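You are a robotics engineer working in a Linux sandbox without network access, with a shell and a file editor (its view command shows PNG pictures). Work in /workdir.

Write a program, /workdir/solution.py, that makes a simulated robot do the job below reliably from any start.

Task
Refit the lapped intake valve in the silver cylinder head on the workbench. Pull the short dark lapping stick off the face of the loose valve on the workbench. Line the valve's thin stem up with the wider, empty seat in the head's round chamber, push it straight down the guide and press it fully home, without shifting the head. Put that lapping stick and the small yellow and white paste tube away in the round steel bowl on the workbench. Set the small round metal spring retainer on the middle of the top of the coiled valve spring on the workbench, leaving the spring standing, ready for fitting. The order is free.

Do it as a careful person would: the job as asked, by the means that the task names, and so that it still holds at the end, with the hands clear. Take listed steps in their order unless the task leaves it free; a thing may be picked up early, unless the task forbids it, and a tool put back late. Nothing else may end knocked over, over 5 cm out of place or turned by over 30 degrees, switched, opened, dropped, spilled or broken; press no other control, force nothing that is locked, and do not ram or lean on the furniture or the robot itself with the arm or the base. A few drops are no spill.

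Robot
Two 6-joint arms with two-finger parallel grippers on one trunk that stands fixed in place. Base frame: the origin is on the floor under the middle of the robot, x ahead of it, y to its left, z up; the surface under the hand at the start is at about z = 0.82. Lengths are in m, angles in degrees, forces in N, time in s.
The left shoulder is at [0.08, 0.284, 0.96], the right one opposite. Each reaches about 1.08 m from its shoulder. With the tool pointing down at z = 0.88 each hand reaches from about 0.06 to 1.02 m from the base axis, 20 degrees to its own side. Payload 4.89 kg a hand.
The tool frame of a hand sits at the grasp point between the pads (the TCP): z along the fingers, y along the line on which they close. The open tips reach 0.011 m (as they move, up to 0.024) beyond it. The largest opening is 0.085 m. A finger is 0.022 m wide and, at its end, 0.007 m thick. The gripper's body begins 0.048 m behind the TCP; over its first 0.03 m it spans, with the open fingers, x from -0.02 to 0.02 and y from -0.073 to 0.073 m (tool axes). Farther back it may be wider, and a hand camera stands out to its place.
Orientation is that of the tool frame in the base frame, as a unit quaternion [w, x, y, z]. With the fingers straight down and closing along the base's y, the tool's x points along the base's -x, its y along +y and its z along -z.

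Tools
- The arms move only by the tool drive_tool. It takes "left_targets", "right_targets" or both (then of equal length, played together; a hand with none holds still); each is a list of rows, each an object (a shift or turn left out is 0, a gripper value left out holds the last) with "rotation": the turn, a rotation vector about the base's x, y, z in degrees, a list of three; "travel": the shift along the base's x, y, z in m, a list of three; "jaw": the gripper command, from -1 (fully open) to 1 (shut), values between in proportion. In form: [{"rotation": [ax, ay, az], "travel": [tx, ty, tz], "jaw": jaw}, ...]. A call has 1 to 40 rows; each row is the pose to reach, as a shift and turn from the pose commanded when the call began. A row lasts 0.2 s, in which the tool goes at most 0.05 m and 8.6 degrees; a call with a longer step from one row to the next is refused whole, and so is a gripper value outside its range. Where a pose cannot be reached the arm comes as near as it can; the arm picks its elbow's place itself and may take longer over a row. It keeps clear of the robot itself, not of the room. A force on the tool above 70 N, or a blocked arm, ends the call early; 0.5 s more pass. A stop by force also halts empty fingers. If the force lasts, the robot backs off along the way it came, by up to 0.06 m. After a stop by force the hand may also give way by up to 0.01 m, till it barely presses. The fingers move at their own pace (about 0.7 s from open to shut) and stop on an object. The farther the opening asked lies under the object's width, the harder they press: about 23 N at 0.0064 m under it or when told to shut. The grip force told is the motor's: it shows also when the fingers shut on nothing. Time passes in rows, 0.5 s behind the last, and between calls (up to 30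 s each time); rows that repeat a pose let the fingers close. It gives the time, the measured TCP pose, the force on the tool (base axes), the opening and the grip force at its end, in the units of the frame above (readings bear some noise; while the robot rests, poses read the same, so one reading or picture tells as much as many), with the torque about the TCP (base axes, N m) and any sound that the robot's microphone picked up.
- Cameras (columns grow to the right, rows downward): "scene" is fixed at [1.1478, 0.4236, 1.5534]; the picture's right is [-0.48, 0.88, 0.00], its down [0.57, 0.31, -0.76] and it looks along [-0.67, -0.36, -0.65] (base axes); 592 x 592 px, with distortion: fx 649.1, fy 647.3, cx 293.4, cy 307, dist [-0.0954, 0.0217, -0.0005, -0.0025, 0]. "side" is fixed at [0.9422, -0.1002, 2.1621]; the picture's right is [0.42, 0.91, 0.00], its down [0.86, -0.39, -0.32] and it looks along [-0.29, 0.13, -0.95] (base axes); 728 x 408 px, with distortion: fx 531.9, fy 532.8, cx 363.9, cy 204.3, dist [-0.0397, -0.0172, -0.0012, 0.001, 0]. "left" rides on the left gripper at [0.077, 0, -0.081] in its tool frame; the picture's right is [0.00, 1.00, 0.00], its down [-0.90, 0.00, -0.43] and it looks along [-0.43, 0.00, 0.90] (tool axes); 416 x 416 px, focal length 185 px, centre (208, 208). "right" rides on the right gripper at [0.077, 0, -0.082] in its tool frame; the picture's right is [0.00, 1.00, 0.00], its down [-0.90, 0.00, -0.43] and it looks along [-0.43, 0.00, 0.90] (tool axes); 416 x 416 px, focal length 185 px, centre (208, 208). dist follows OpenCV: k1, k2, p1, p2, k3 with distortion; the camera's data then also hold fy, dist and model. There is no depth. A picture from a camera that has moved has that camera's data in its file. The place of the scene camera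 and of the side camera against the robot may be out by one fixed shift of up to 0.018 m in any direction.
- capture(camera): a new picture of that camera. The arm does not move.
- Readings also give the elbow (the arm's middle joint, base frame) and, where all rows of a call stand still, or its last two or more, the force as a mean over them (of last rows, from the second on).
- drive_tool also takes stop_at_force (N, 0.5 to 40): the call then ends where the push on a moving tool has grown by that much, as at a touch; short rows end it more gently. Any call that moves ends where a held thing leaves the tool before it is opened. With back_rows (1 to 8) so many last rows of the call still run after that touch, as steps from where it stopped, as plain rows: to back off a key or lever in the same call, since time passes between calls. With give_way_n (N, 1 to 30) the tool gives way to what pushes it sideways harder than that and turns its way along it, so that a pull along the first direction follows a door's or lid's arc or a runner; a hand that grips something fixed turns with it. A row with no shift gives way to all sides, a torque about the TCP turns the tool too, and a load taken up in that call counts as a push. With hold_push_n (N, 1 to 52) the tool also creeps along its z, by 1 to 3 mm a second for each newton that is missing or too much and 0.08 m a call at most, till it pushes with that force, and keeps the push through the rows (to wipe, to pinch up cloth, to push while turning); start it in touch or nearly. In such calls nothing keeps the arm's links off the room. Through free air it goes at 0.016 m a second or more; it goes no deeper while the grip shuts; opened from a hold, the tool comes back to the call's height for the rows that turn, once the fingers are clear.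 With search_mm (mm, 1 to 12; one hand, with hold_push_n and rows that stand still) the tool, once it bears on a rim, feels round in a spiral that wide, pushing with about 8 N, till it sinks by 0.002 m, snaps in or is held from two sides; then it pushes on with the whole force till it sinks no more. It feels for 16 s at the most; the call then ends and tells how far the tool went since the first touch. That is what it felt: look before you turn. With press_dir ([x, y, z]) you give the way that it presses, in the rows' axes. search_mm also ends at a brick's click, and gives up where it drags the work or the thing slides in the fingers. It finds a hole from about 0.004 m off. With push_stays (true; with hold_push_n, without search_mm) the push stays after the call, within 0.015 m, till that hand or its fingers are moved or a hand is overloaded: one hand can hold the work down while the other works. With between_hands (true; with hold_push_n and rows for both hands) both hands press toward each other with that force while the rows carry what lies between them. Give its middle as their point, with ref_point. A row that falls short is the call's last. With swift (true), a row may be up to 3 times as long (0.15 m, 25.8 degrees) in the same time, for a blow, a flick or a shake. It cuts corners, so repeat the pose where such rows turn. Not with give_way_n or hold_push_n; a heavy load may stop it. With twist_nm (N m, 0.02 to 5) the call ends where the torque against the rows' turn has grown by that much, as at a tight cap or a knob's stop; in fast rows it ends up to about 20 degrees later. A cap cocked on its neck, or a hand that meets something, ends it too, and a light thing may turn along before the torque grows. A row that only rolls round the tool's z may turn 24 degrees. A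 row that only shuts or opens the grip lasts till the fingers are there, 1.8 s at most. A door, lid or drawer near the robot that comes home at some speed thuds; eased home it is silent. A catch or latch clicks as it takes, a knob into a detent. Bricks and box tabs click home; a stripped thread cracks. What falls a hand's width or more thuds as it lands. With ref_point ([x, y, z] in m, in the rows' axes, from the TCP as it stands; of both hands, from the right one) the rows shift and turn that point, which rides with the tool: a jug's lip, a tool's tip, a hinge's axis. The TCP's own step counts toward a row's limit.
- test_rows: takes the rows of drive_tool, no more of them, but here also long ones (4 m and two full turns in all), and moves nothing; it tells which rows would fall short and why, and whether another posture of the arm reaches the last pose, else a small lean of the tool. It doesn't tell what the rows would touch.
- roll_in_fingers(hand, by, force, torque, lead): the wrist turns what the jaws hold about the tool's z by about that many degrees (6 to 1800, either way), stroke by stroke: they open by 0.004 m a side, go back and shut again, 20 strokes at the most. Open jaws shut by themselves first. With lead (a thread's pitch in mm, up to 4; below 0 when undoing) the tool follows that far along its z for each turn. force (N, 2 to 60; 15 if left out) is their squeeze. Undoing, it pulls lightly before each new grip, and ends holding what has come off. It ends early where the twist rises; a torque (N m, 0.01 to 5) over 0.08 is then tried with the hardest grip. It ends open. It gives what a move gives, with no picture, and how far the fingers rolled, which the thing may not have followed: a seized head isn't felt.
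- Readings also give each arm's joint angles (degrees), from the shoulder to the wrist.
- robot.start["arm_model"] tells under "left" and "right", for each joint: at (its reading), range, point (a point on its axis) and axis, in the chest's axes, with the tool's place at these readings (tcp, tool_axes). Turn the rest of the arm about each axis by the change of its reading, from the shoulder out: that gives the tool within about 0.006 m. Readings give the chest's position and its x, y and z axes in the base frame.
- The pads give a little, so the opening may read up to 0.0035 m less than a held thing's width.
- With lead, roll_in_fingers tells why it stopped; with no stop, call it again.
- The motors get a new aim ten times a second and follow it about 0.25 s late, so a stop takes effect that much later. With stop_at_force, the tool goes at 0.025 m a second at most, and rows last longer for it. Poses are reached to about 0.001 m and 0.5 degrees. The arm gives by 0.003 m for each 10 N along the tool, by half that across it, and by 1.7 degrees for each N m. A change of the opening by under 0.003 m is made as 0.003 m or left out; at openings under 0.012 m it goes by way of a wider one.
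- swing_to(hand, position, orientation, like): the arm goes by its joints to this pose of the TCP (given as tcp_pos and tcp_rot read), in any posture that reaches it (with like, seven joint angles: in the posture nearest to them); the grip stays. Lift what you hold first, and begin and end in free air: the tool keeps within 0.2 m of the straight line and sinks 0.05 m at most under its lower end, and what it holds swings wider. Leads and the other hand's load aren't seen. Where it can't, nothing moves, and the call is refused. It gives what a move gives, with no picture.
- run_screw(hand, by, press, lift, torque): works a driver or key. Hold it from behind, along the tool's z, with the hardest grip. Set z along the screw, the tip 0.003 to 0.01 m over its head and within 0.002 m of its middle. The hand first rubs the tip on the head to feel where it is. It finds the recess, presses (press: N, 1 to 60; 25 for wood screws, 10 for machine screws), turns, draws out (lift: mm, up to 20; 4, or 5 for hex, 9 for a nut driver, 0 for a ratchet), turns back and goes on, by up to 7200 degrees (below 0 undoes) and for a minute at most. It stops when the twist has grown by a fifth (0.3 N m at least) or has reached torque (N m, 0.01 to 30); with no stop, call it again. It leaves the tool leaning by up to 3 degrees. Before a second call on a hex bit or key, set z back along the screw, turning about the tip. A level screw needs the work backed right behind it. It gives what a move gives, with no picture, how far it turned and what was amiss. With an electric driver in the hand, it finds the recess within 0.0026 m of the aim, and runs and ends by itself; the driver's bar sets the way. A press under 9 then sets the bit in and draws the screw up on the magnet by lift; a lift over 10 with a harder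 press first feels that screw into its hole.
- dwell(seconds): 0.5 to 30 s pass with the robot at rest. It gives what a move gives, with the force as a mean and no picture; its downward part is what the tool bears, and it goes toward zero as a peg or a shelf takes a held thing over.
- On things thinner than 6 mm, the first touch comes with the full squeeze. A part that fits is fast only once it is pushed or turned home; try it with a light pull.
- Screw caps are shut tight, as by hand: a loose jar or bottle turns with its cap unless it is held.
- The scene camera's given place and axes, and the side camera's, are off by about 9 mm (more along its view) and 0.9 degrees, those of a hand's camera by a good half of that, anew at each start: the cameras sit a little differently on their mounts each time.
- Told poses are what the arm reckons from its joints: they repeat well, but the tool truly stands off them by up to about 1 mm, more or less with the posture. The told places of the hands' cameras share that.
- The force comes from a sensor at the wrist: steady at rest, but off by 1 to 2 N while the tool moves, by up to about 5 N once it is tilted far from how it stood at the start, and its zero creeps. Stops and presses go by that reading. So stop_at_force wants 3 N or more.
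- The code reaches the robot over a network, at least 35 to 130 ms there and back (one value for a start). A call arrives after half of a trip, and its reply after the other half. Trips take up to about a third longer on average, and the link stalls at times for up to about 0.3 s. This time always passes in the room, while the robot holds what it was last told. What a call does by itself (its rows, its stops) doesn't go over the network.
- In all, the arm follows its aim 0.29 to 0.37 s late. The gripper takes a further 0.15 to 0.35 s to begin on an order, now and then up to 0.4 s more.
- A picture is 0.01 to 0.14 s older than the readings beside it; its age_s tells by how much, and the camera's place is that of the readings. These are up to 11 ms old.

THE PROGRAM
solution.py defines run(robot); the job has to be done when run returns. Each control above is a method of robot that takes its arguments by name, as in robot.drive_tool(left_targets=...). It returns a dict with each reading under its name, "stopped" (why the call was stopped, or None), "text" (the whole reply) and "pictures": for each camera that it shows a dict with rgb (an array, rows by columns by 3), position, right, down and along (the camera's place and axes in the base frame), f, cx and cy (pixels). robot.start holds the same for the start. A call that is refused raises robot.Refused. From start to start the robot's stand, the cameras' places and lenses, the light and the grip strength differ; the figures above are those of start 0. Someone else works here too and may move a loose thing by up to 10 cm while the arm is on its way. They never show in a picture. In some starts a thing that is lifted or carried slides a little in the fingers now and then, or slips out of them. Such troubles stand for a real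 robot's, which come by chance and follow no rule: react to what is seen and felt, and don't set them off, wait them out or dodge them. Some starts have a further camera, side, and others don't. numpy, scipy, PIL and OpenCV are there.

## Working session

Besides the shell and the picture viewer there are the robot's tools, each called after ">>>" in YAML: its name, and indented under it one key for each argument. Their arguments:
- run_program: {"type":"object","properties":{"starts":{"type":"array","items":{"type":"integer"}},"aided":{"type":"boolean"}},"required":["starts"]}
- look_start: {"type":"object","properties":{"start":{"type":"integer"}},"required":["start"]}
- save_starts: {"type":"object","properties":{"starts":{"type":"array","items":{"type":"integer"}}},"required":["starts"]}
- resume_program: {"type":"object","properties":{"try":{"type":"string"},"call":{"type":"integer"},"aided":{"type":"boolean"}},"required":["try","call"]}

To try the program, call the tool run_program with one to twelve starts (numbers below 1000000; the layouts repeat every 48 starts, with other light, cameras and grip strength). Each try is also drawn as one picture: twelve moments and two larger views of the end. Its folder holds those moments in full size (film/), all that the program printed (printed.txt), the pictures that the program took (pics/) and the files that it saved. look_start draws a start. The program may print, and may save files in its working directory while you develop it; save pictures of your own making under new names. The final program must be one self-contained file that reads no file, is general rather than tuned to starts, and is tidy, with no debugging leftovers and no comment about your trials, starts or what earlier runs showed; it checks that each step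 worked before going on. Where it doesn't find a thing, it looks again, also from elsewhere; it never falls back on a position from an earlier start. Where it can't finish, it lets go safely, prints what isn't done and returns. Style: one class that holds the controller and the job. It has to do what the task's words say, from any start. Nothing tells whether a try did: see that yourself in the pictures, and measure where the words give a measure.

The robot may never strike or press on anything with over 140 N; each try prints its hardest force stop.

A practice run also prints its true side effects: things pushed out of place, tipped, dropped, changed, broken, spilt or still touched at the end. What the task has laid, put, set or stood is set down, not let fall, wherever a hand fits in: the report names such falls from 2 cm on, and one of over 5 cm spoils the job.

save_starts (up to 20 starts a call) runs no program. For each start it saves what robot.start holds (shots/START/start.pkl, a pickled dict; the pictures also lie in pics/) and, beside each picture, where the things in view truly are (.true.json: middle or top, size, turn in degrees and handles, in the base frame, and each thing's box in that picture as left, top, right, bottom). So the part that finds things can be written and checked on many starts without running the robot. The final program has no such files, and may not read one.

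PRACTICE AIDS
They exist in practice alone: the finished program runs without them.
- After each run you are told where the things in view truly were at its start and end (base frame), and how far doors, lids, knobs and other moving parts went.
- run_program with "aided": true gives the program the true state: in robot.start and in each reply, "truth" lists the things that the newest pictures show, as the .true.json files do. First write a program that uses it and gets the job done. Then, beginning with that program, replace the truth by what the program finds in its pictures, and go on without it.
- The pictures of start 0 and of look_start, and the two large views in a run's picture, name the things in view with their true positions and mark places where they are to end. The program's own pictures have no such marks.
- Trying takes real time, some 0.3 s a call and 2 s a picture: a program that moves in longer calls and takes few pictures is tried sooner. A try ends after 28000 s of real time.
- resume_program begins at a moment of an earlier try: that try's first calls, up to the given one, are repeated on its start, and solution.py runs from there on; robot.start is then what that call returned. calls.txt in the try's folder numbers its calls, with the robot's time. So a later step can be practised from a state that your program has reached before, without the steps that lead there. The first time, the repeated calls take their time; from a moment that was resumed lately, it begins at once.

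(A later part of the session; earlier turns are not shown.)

```bash
cd /workdir && cat dev/e5.py && cat dev/vis.py && cat dev/mont.py
```

```text
class J(Base):
    def c(s,n): t=s.T[n]; return np.array(t.get('centre',t.get('top')))
    def travel(s,h,p,R,z=0.955,**k):
        p=np.array(p,float); p0=s.pose(h)[0]
        if p0[2]<z-0.005: s.move(h,[*p0[:2],z])
        if p[2]<z-0.005: s.move(h,[*p[:2],z],R,**k); s.move(h,p,R,stop_at_force=None) if 0 else s.move(h,p,R)
        else: s.move(h,p,R,**k)
    def nadir(s,h,name,yaw,z,tag,w=None):
        R=upright(yaw)
        for i in range(3):
            c=s.c(name); s.travel(h,[*(c[:2]-R[:2,0]*0.077),z],R,w=w); s.snap(h,tag+('' if i==0 else str(i)))
            if np.linalg.norm(c-s.c(name))<0.003: break
    def park(s,h): s.travel(h,[0.42,0.38*SIDE[h],1.08],upright(0))
    def lean(s,h,ps,yaw):
        out=unit([*(ps[0][:2]-[0.06,0.42*SIDE[h]]),0])
        for a in range(0,40,5):
            R=upright(yaw,np.cross(-UP,out)*np.radians(a))
            if all(s.path(h,p,R) for p in ps): return R
    def bowl(s,name,off,tag):
        h='right'; b=s.c('steel wash bowl')
        s.travel(h,[b[0]-0.03,b[1]-0.02,0.955],upright(0.3,[0.05,-0.1,0])); s.snap(h,tag+'_look'); b=s.c('steel wash bowl')
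        p=np.array([b[0]-0.005,b[1]+off,0.93]); R=s.lean(h,[p],0); s.move(h,p,R); s.snap(h,tag+'_over')
        s.move(h,p-UP*0.065); s.move(h,p-UP*0.095,stop_at_force=3,step=0.004)
        s.jaw(h,s.state[h+'_width']+0.008); s.move(h,p); s.move(h,[b[0]-0.01,b[1],0.975],upright(0.3,[0.1,-0.2,0])); s.snap(h,tag+'_after')
    def run(s):
        for h in SIDE:
            y=0.25*SIDE[h]; rad=np.radians
            for i,(p,R) in enumerate([([0.48,y,1.05],upright(0)),([0.45,y,0.98],upright(rad(100))),([0.45,y,0.98],upright(0)),([0.45,y,0.98],upright(rad(-100))),
                        ([0.43,y,0.98],upright(0,[0,rad(28),0])),([0.45,y-0.07*SIDE[h],0.98],upright(0,[-rad(30)*SIDE[h],0,0])),([0.76,0.17*SIDE[h],1.03],upright(0))]):
                s.move(h,p,R); s.snap(h,f'cal_{h}_{i}')
            s.park(h)
        # tube
        h='right'; n='valve paste tube'
        a=unit((s.c('tube cap')-s.c(n))*[1,1,0]); yaw=np.arctan2(-a[1],-a[0])
        s.nadir(h,n,0,0.92,'tube_top',w=0.055)
        for i in range(3):
            c=s.c(n); a=unit((s.c('tube cap')-c)*[1,1,0]); R=frame(-UP,a); g=c+a*0.006
            s.move(h,[*g[:2],0.885],R); s.snap(h,f'tube_hover{i}')
            if np.linalg.norm(c-s.c(n))<0.003: break
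        s.move(h,[*g[:2],0.846],R,stop_at_force=5); s.jaw(h,0); s.shift(h,UP*0.04); s.snap(h,'tube_held')
        s.bowl(n,-0.006,'bowl_t'); s.park(h)
        # valve
        h='left'; n='intake valve'
        s.nadir(h,n,0,0.955,'valve_top',w=0.03)
        for i in range(3):
            v=s.c(n); a=unit(s.c('lapping stick')-v); face=v+a*0.034; g=face-a*0.028; R=frame(np.cross(np.cross(a,-UP),a),-a)
            s.move(h,g-R[:,2]*0.06,R); s.snap(h,f'valve_hover{i}')
            if np.linalg.norm(v-s.c(n))<0.003: break
        s.move(h,g-R[:,2]*0.014,R,stop_at_force=5); s.snap(h,'valve_at'); s.jaw(h,0); s.shift(h,UP*0.016); s.snap(h,'valve_held')
        M=np.array([0.47,s.c('cylinder head')[1]+0.16,0.853]); ya=np.radians(-25); a=np.array([np.cos(ya),np.sin(ya),0]); l=np.cross(UP,a); RA=frame(-l-UP,-a); RB=frame(l-UP,-a)
        s.move('left',M-a*0.028-RA[:,2]*0.014,RA); s.snap('left','vee_l')
        s.move('right',M+a*0.04-RB[:,2]*0.16,RB,w=0.025)
        s.move('right',M+a*0.04-RB[:,2]*0.10,RB); s.snap('right','vee_far')
        s.move('right',M+a*0.04-RB[:,2]*0.05,RB); s.snap('right','vee_near')
        g=s.c('lapping stick')+a*0.004
        s.move('right',g-RB[:,2]*0.016,RB,step=0.015); s.jaw('right',0); s.shift('right',a*0.025,step=0.005); s.snap('right','pulled')
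        s.move('right',M+a*0.09+UP*0.03,upright(0)); s.snap('right','pulled2')
        s.bowl('lapping stick',0.018,'bowl_s')
        s.move('right',[0.5,-0.12,1.03],upright(0))
        M=M+UP*0.025; a=-RB[:,2]; RA=frame(RA[:,2],-a); RB=frame(-a,-RA[:,2])
        s.move('left',M-a*0.028-RA[:,2]*0.014,RA); s.snap('left','roll_l')
        s.move('right',M+a*0.12,RB,w=0.04)
        s.move('right',M+a*0.06,RB@turn(-UP*np.radians(60))); s.snap('right','face_side')
        s.move('right',M+a*0.06,RB); s.snap('right','face_on')
        face=s.c(n)+a*0.034
        s.move('right',face+a*0.0175,RB,step=0.015); s.jaw('right',0); s.jaw('left',0.03); s.shift('left',-RA[:,2]*0.04)
        for k in (0,-60,90):
            s.move('right',None,RB@turn(-UP*np.radians(k))); s.snap('left',f'stem_{k}'); s.snap('right',f'stem_own_{k}')
        s.shift('left',-RA[:,2]*0.05); s.park('left')
        G=s.c('intake valve guide'); R=upright(0)
        s.move('right',[G[0]-0.07,G[1]+0.12,0.925],R); s.snap('right','carry0'); s.shift('right',UP*0.085)
        s.move('right',[G[0]+0.077,G[1],1.01],R); s.snap('right','head_top'); G=s.c('intake valve guide')
        s.move('right',[G[0],G[1],1.005],R); s.snap('right','head_hover')
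        off=s.c(n)-s.pose('right')[0]; print('off',off)
        s.move('right',np.array([G[0],G[1],0.877+0.034+0.004])-off,R)
        s.move('right',[*s.pose('right')[0][:2],0.93],R,stop_at_force=10,step=0.004); s.shift('right',UP*0.001)
        s.jaw('right',0.034); s.shift('right',UP*0.02); s.move('right',[G[0],G[1],0.95],upright(np.radians(15)),w=0); s.snap('right','press0')
        s.move('right',[G[0],G[1],0.915],stop_at_force=18,step=0.003); s.shift('right',UP*0.035)
        s.move('right',[G[0]+0.077,G[1],0.96],R); s.snap('right','head_done'); s.park('right')
        h='left'; n='spring retainer'; R=upright(0)
        s.nadir(h,'valve spring',0,0.91,'spring_top0',w=0.034)
        s.nadir(h,n,0,0.90,'ret_top',w=0.034)
        for i in range(3):
            c=s.c(n); s.move(h,[*c[:2],0.875],R); s.snap(h,f'ret_hover{i}')
            if np.linalg.norm(c-s.c(n))<0.003: break
        s.move(h,[*c[:2],0.85],R); s.move(h,[*c[:2],0.84],R,stop_at_force=3,step=0.001); s.shift(h,UP*0.001); s.jaw(h,0); s.shift(h,UP*0.06); s.snap(h,'ret_held')
        c=s.c('valve spring'); s.move(h,[c[0]+0.077,c[1],0.905],R); s.snap(h,'spring_top'); c=s.c('valve spring')
        s.move(h,[c[0],c[1],0.905],R); s.snap(h,'spring_hover'); c=s.c('valve spring')
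        s.move(h,[c[0],c[1],0.886],R); s.move(h,[c[0],c[1],0.876],R,stop_at_force=3,step=0.001); s.shift(h,UP*0.001); s.jaw(h,0.03); s.shift(h,UP*0.025)
        s.move(h,[c[0]+0.077,c[1],0.905],R); s.snap(h,'spring_done'); s.park(h); s.snap('scene','end')
def run(robot):
    try: J(robot).run()
    except Exception as e:
        import traceback; print(traceback.format_exc())
import numpy as np, cv2, pickle
from scipy.spatial.transform import Rotation as Rot
from scipy.optimize import least_squares
def load(d,n): return pickle.load(open(f'{d}/{n}.pkl','rb'))
def campose(p,cal=np.zeros(6)):
    R=np.array([p['right'],p['down'],p['along']]).T
    u,_,vt=np.linalg.svd(R); R=u@vt
    return np.array(p['position'])+R@cal[:3], R@Rot.from_rotvec(cal[3:6]).as_matrix()
def proj(p,P,cal=np.zeros(6)):
    c,R=campose(p,cal); q=(np.asarray(P)-c)@R
    return q[...,:2]/q[...,2:]*p['f']+[p['cx']-.5,p['cy']-.5]
def back(p,uv,z,cal=np.zeros(6)):
    c,R=campose(p,cal); uv=np.asarray(uv,float)
    d=np.concatenate([(uv-[p['cx']-.5,p['cy']-.5])/p['f'],np.ones(uv.shape[:-1]+(1,))],-1)@R.T
    return c+d*((z-c[2])/d[...,2])[...,None]
def ortho(p,c,half,res,z,cal=np.zeros(6),yaw=0):
    n=int(round(half/res)); a=np.arange(-n,n+1)*res
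    X,Y=np.meshgrid(a,a,indexing='ij'); cs,sn=np.cos(np.radians(yaw)),np.sin(np.radians(yaw))
    P=np.stack([c[0]+cs*X-sn*Y,c[1]+sn*X+cs*Y,X*0+z],-1)
    uv=proj(p,P,cal).astype(np.float32)
    return cv2.remap(p['rgb'],uv[...,0],uv[...,1],cv2.INTER_CUBIC)
import sys,pickle,cv2,numpy as np
# usage: mont.py dir scale cols names...
d=sys.argv[1]; sc=float(sys.argv[2]); cols=int(sys.argv[3]); ims=[]
for n in sys.argv[4:]:
    crop=None
    if ':' in n: n,c=n.split(':'); crop=[int(v) for v in c.split(',')]
    im=pickle.load(open(f'{d}/{n}.pkl','rb'))['rgb'][...,::-1].copy()
    if crop: im=im[crop[1]:crop[3],crop[0]:crop[2]]
    im=cv2.resize(im,None,fx=sc,fy=sc,interpolation=cv2.INTER_CUBIC)
    cv2.putText(im,n,(5,15),0,0.5,(0,255,255),1); ims.append(im)
H=max(i.shape[0] for i in ims); W=max(i.shape[1] for i in ims)
ims=[cv2.copyMakeBorder(i,0,H-i.shape[0],0,W-i.shape[1],0) for i in ims]
while len(ims)%cols: ims.append(ims[0]*0)
cv2.imwrite('pics/a.png',np.vstack([np.hstack(ims[i:i+cols]) for i in range(0,len(ims),cols)]))
```

```bash
cd /workdir && ls runs/009_start2 | tr '\n' ' ' && python3 dev/mont.py runs/009_start2 0.9 4 cal_left_0 cal_left_1 cal_left_2 cal_left_3 cal_left_4 cal_left_5 cal_left_6 cal_right_0 cal_right_1 cal_right_2 cal_right_3 cal_right_4 cal_right_5 cal_right_6 tube_top tube_hover0
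```

```text
bowl_s_after.pkl bowl_s_look.pkl bowl_s_over.pkl bowl_t_after.pkl bowl_t_look.pkl bowl_t_over.pkl cal_left_0.pkl cal_left_1.pkl cal_left_2.pkl cal_left_3.pkl cal_left_4.pkl cal_left_5.pkl cal_left_6.pkl cal_right_0.pkl cal_right_1.pkl cal_right_2.pkl cal_right_3.pkl cal_right_4.pkl cal_right_5.pkl cal_right_6.pkl calls.txt carry0.pkl end.pkl face_on.pkl face_side.pkl film film.png head_done.pkl head_hover.pkl head_top.pkl pics press0.pkl printed.txt pulled.pkl pulled2.pkl ret_held.pkl ret_hover0.pkl ret_top.pkl roll_l.pkl solution.py spring_done.pkl spring_hover.pkl spring_top.pkl spring_top0.pkl stem_-60.pkl stem_0.pkl stem_90.pkl stem_own_-60.pkl stem_own_0.pkl stem_own_90.pkl tube_held.pkl tube_hover0.pkl tube_top.pkl valve_at.pkl valve_held.pkl valve_hover0.pkl valve_top.pkl vee_far.pkl vee_l.pkl vee_near.pkl 
```

View /workdir/pics/a.png

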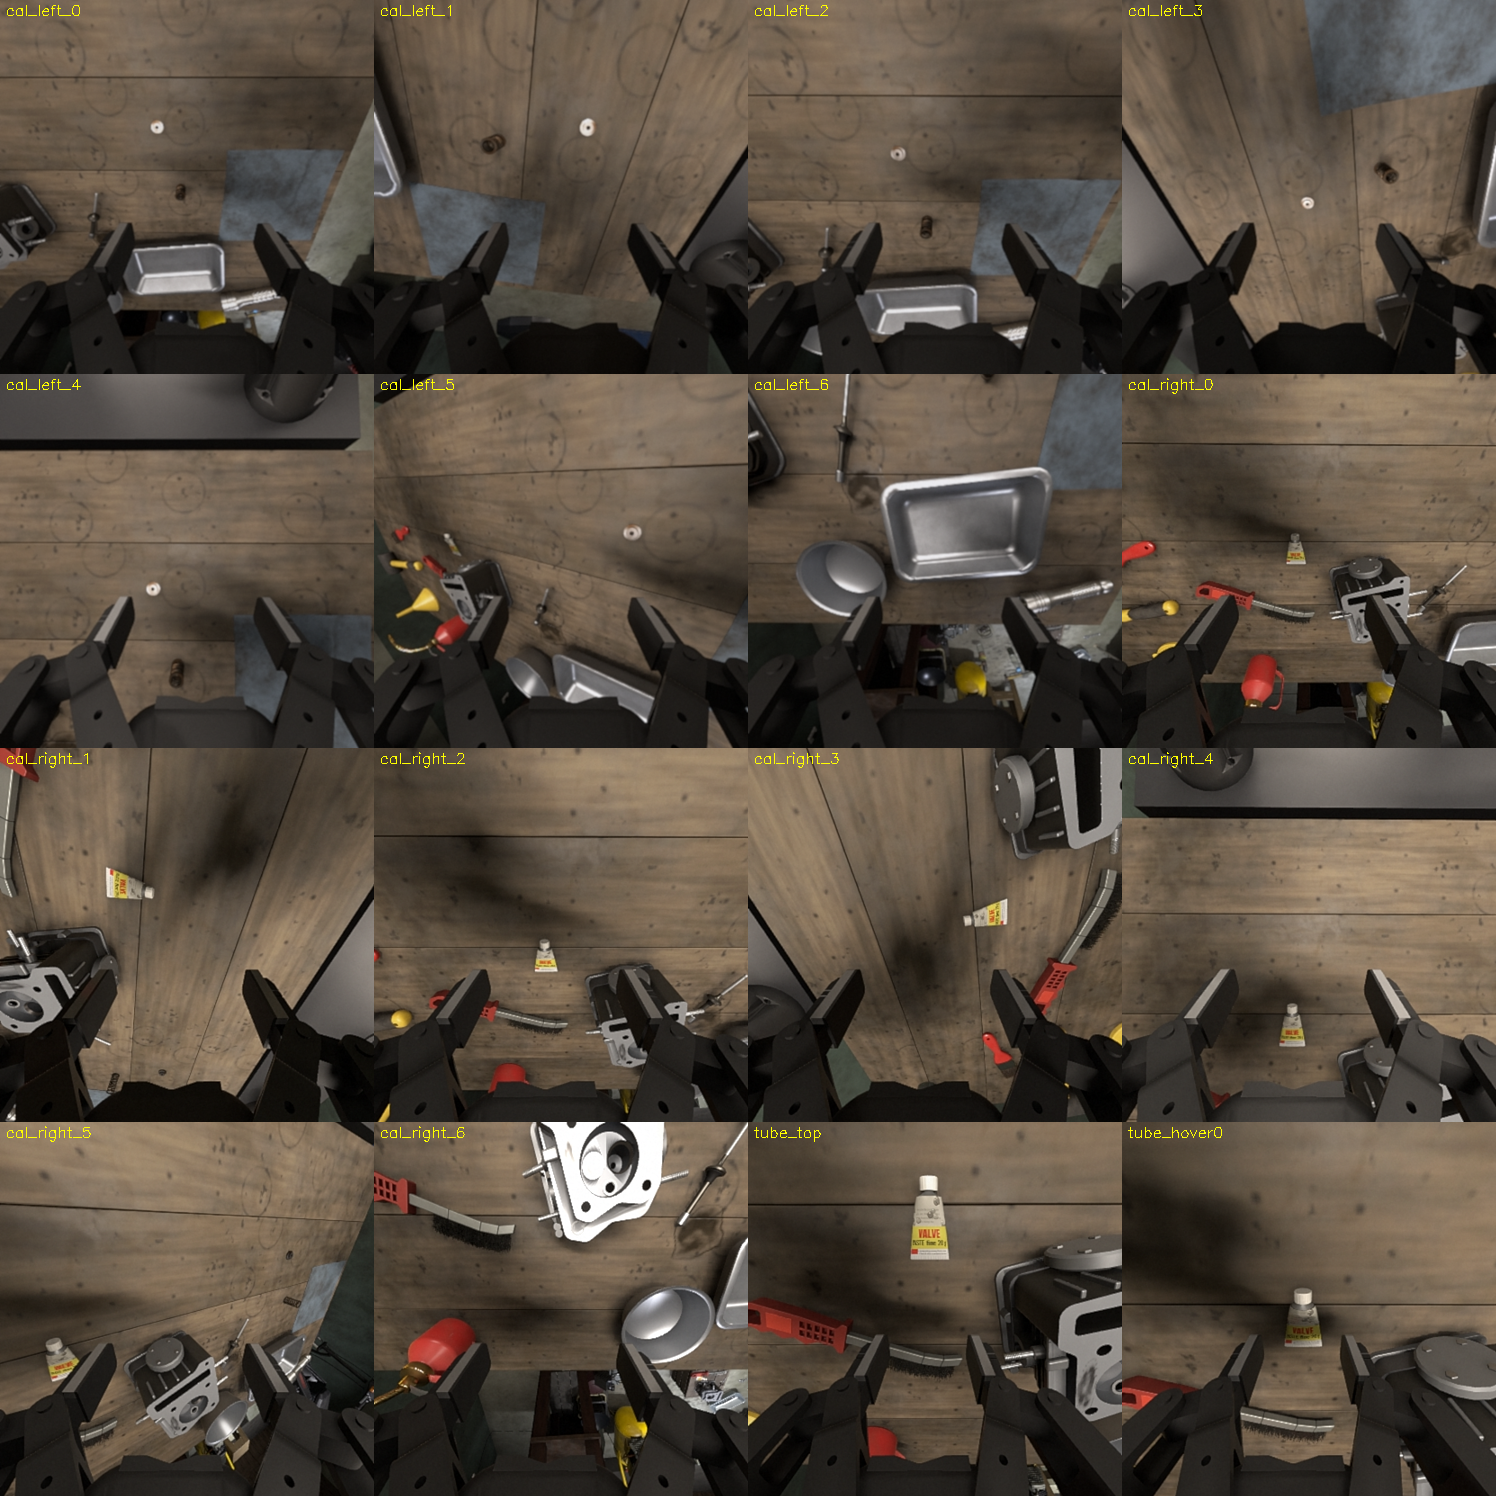

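```bash
cd /workdir && python3 dev/mont.py runs/009_start2 0.9 4 valve_top valve_hover0 valve_at valve_held vee_l vee_far vee_near pulled pulled2 roll_l face_side face_on stem_0 stem_-60 stem_90 stem_own_0
```

```text
(no output)
```

View /workdir/pics/a.png

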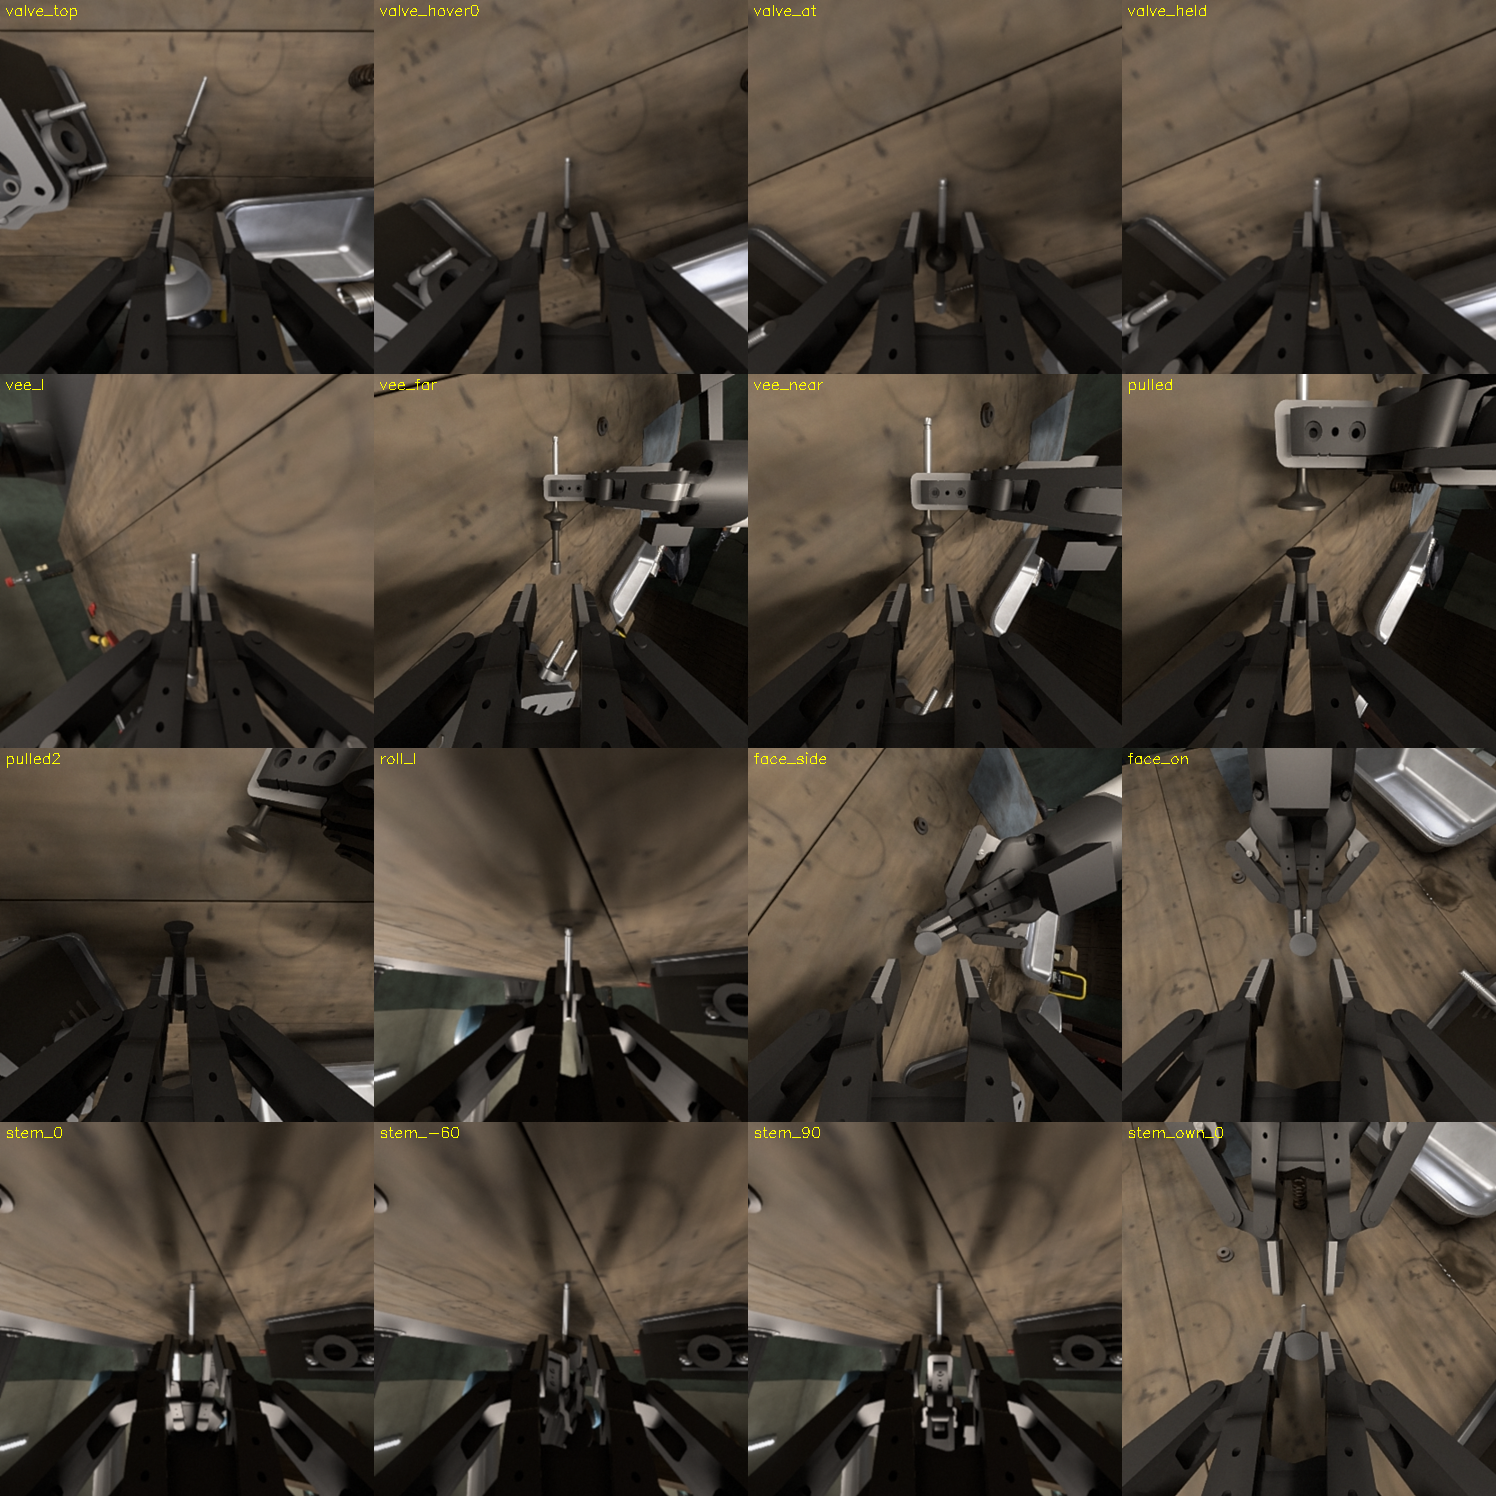

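```bash
cd /workdir && python3 dev/mont.py runs/009_start2 0.9 4 carry0 head_top head_hover press0 head_done bowl_t_look bowl_t_over bowl_t_after bowl_s_after spring_top0 ret_top ret_hover0 ret_held spring_top spring_hover spring_done
```

```text
(no output)
```

View /workdir/pics/a.png

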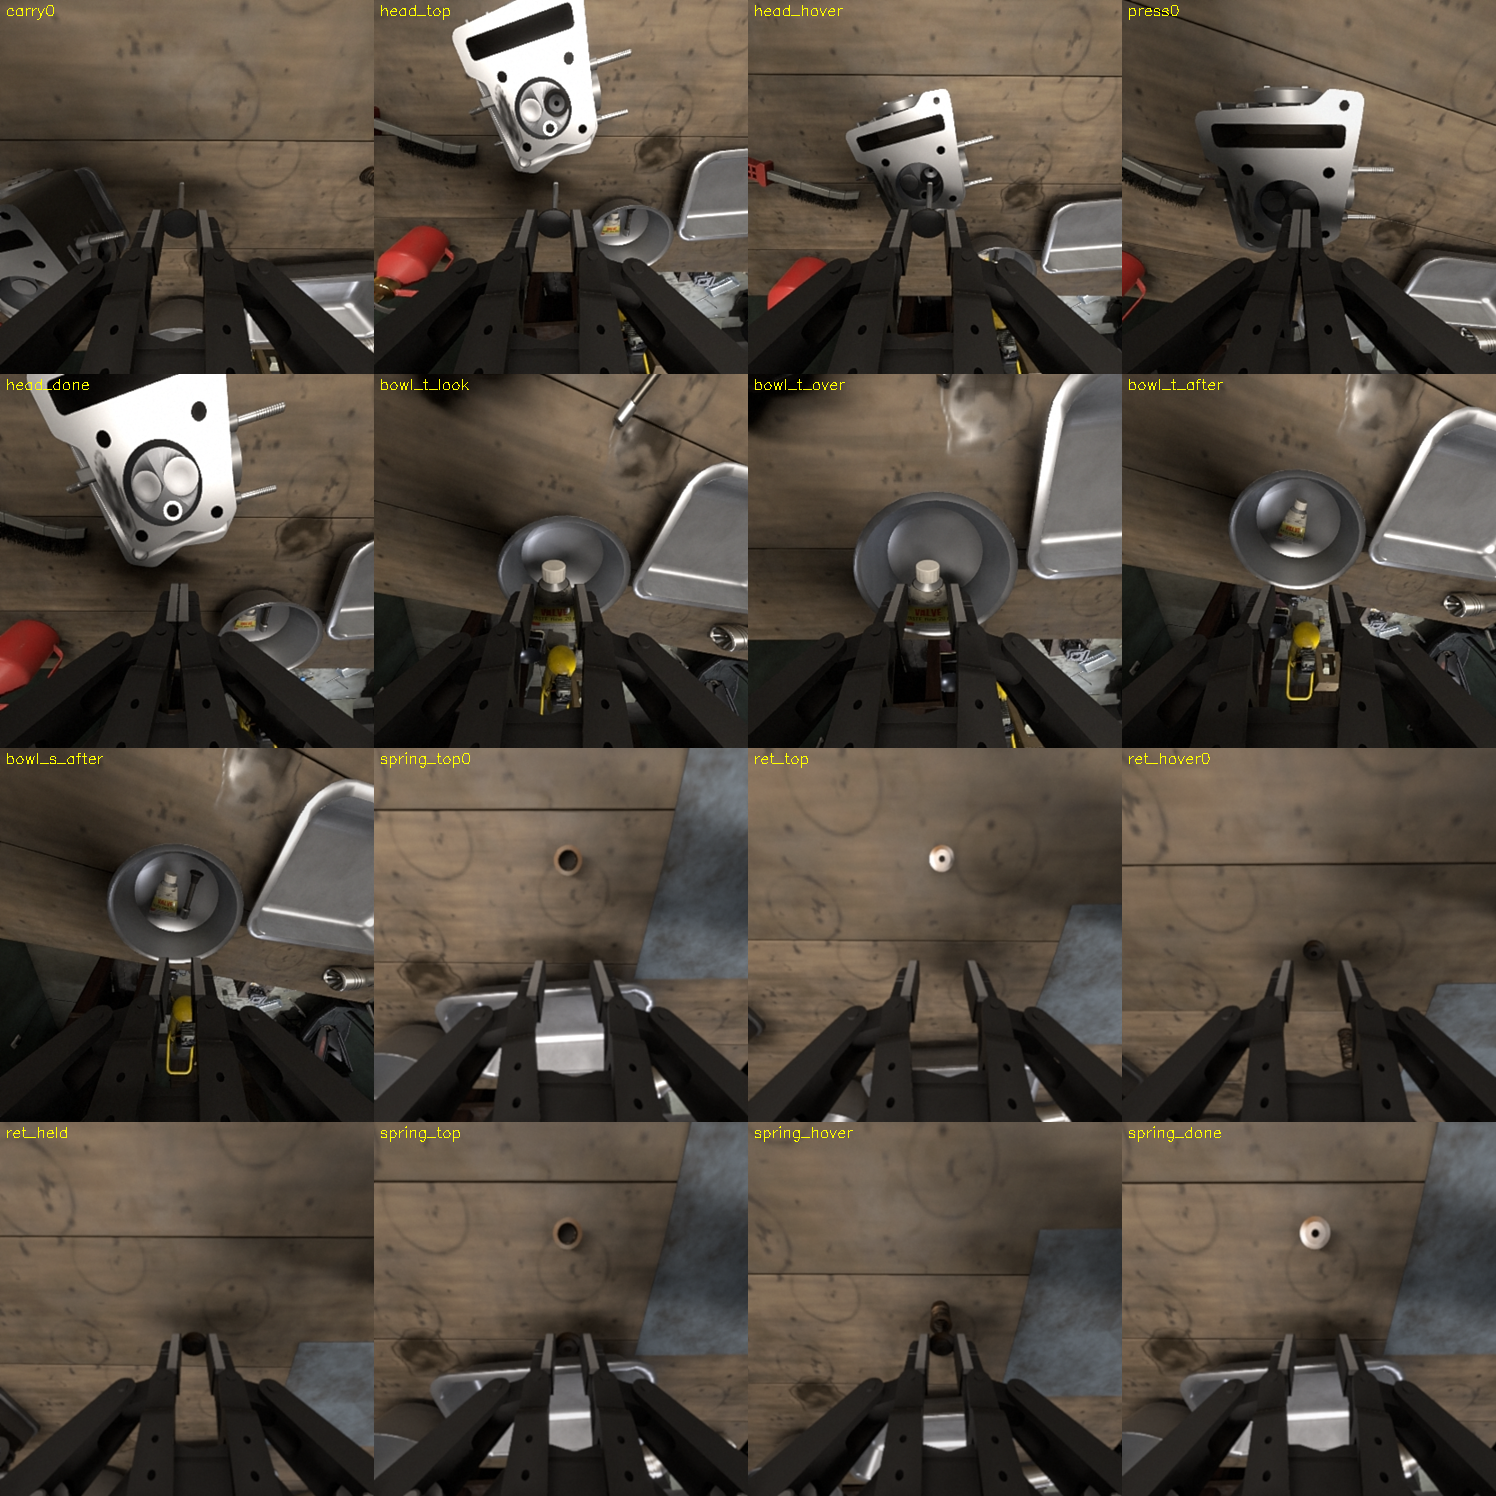

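```bash
cd /workdir && cat > dev/quiet.py <<'E'
import builtins
_log=open('log.txt','w')
def print(*a):
    s=' '.join(str(x) for x in a); _log.write(s+'\n'); _log.flush()
    if 'Trace' in s or 'left the' in s: builtins.print(s[-300:])
E
cat dev/quiet.py dev/motion.py dev/e5.py > solution.py
```

```text
(no output)
```

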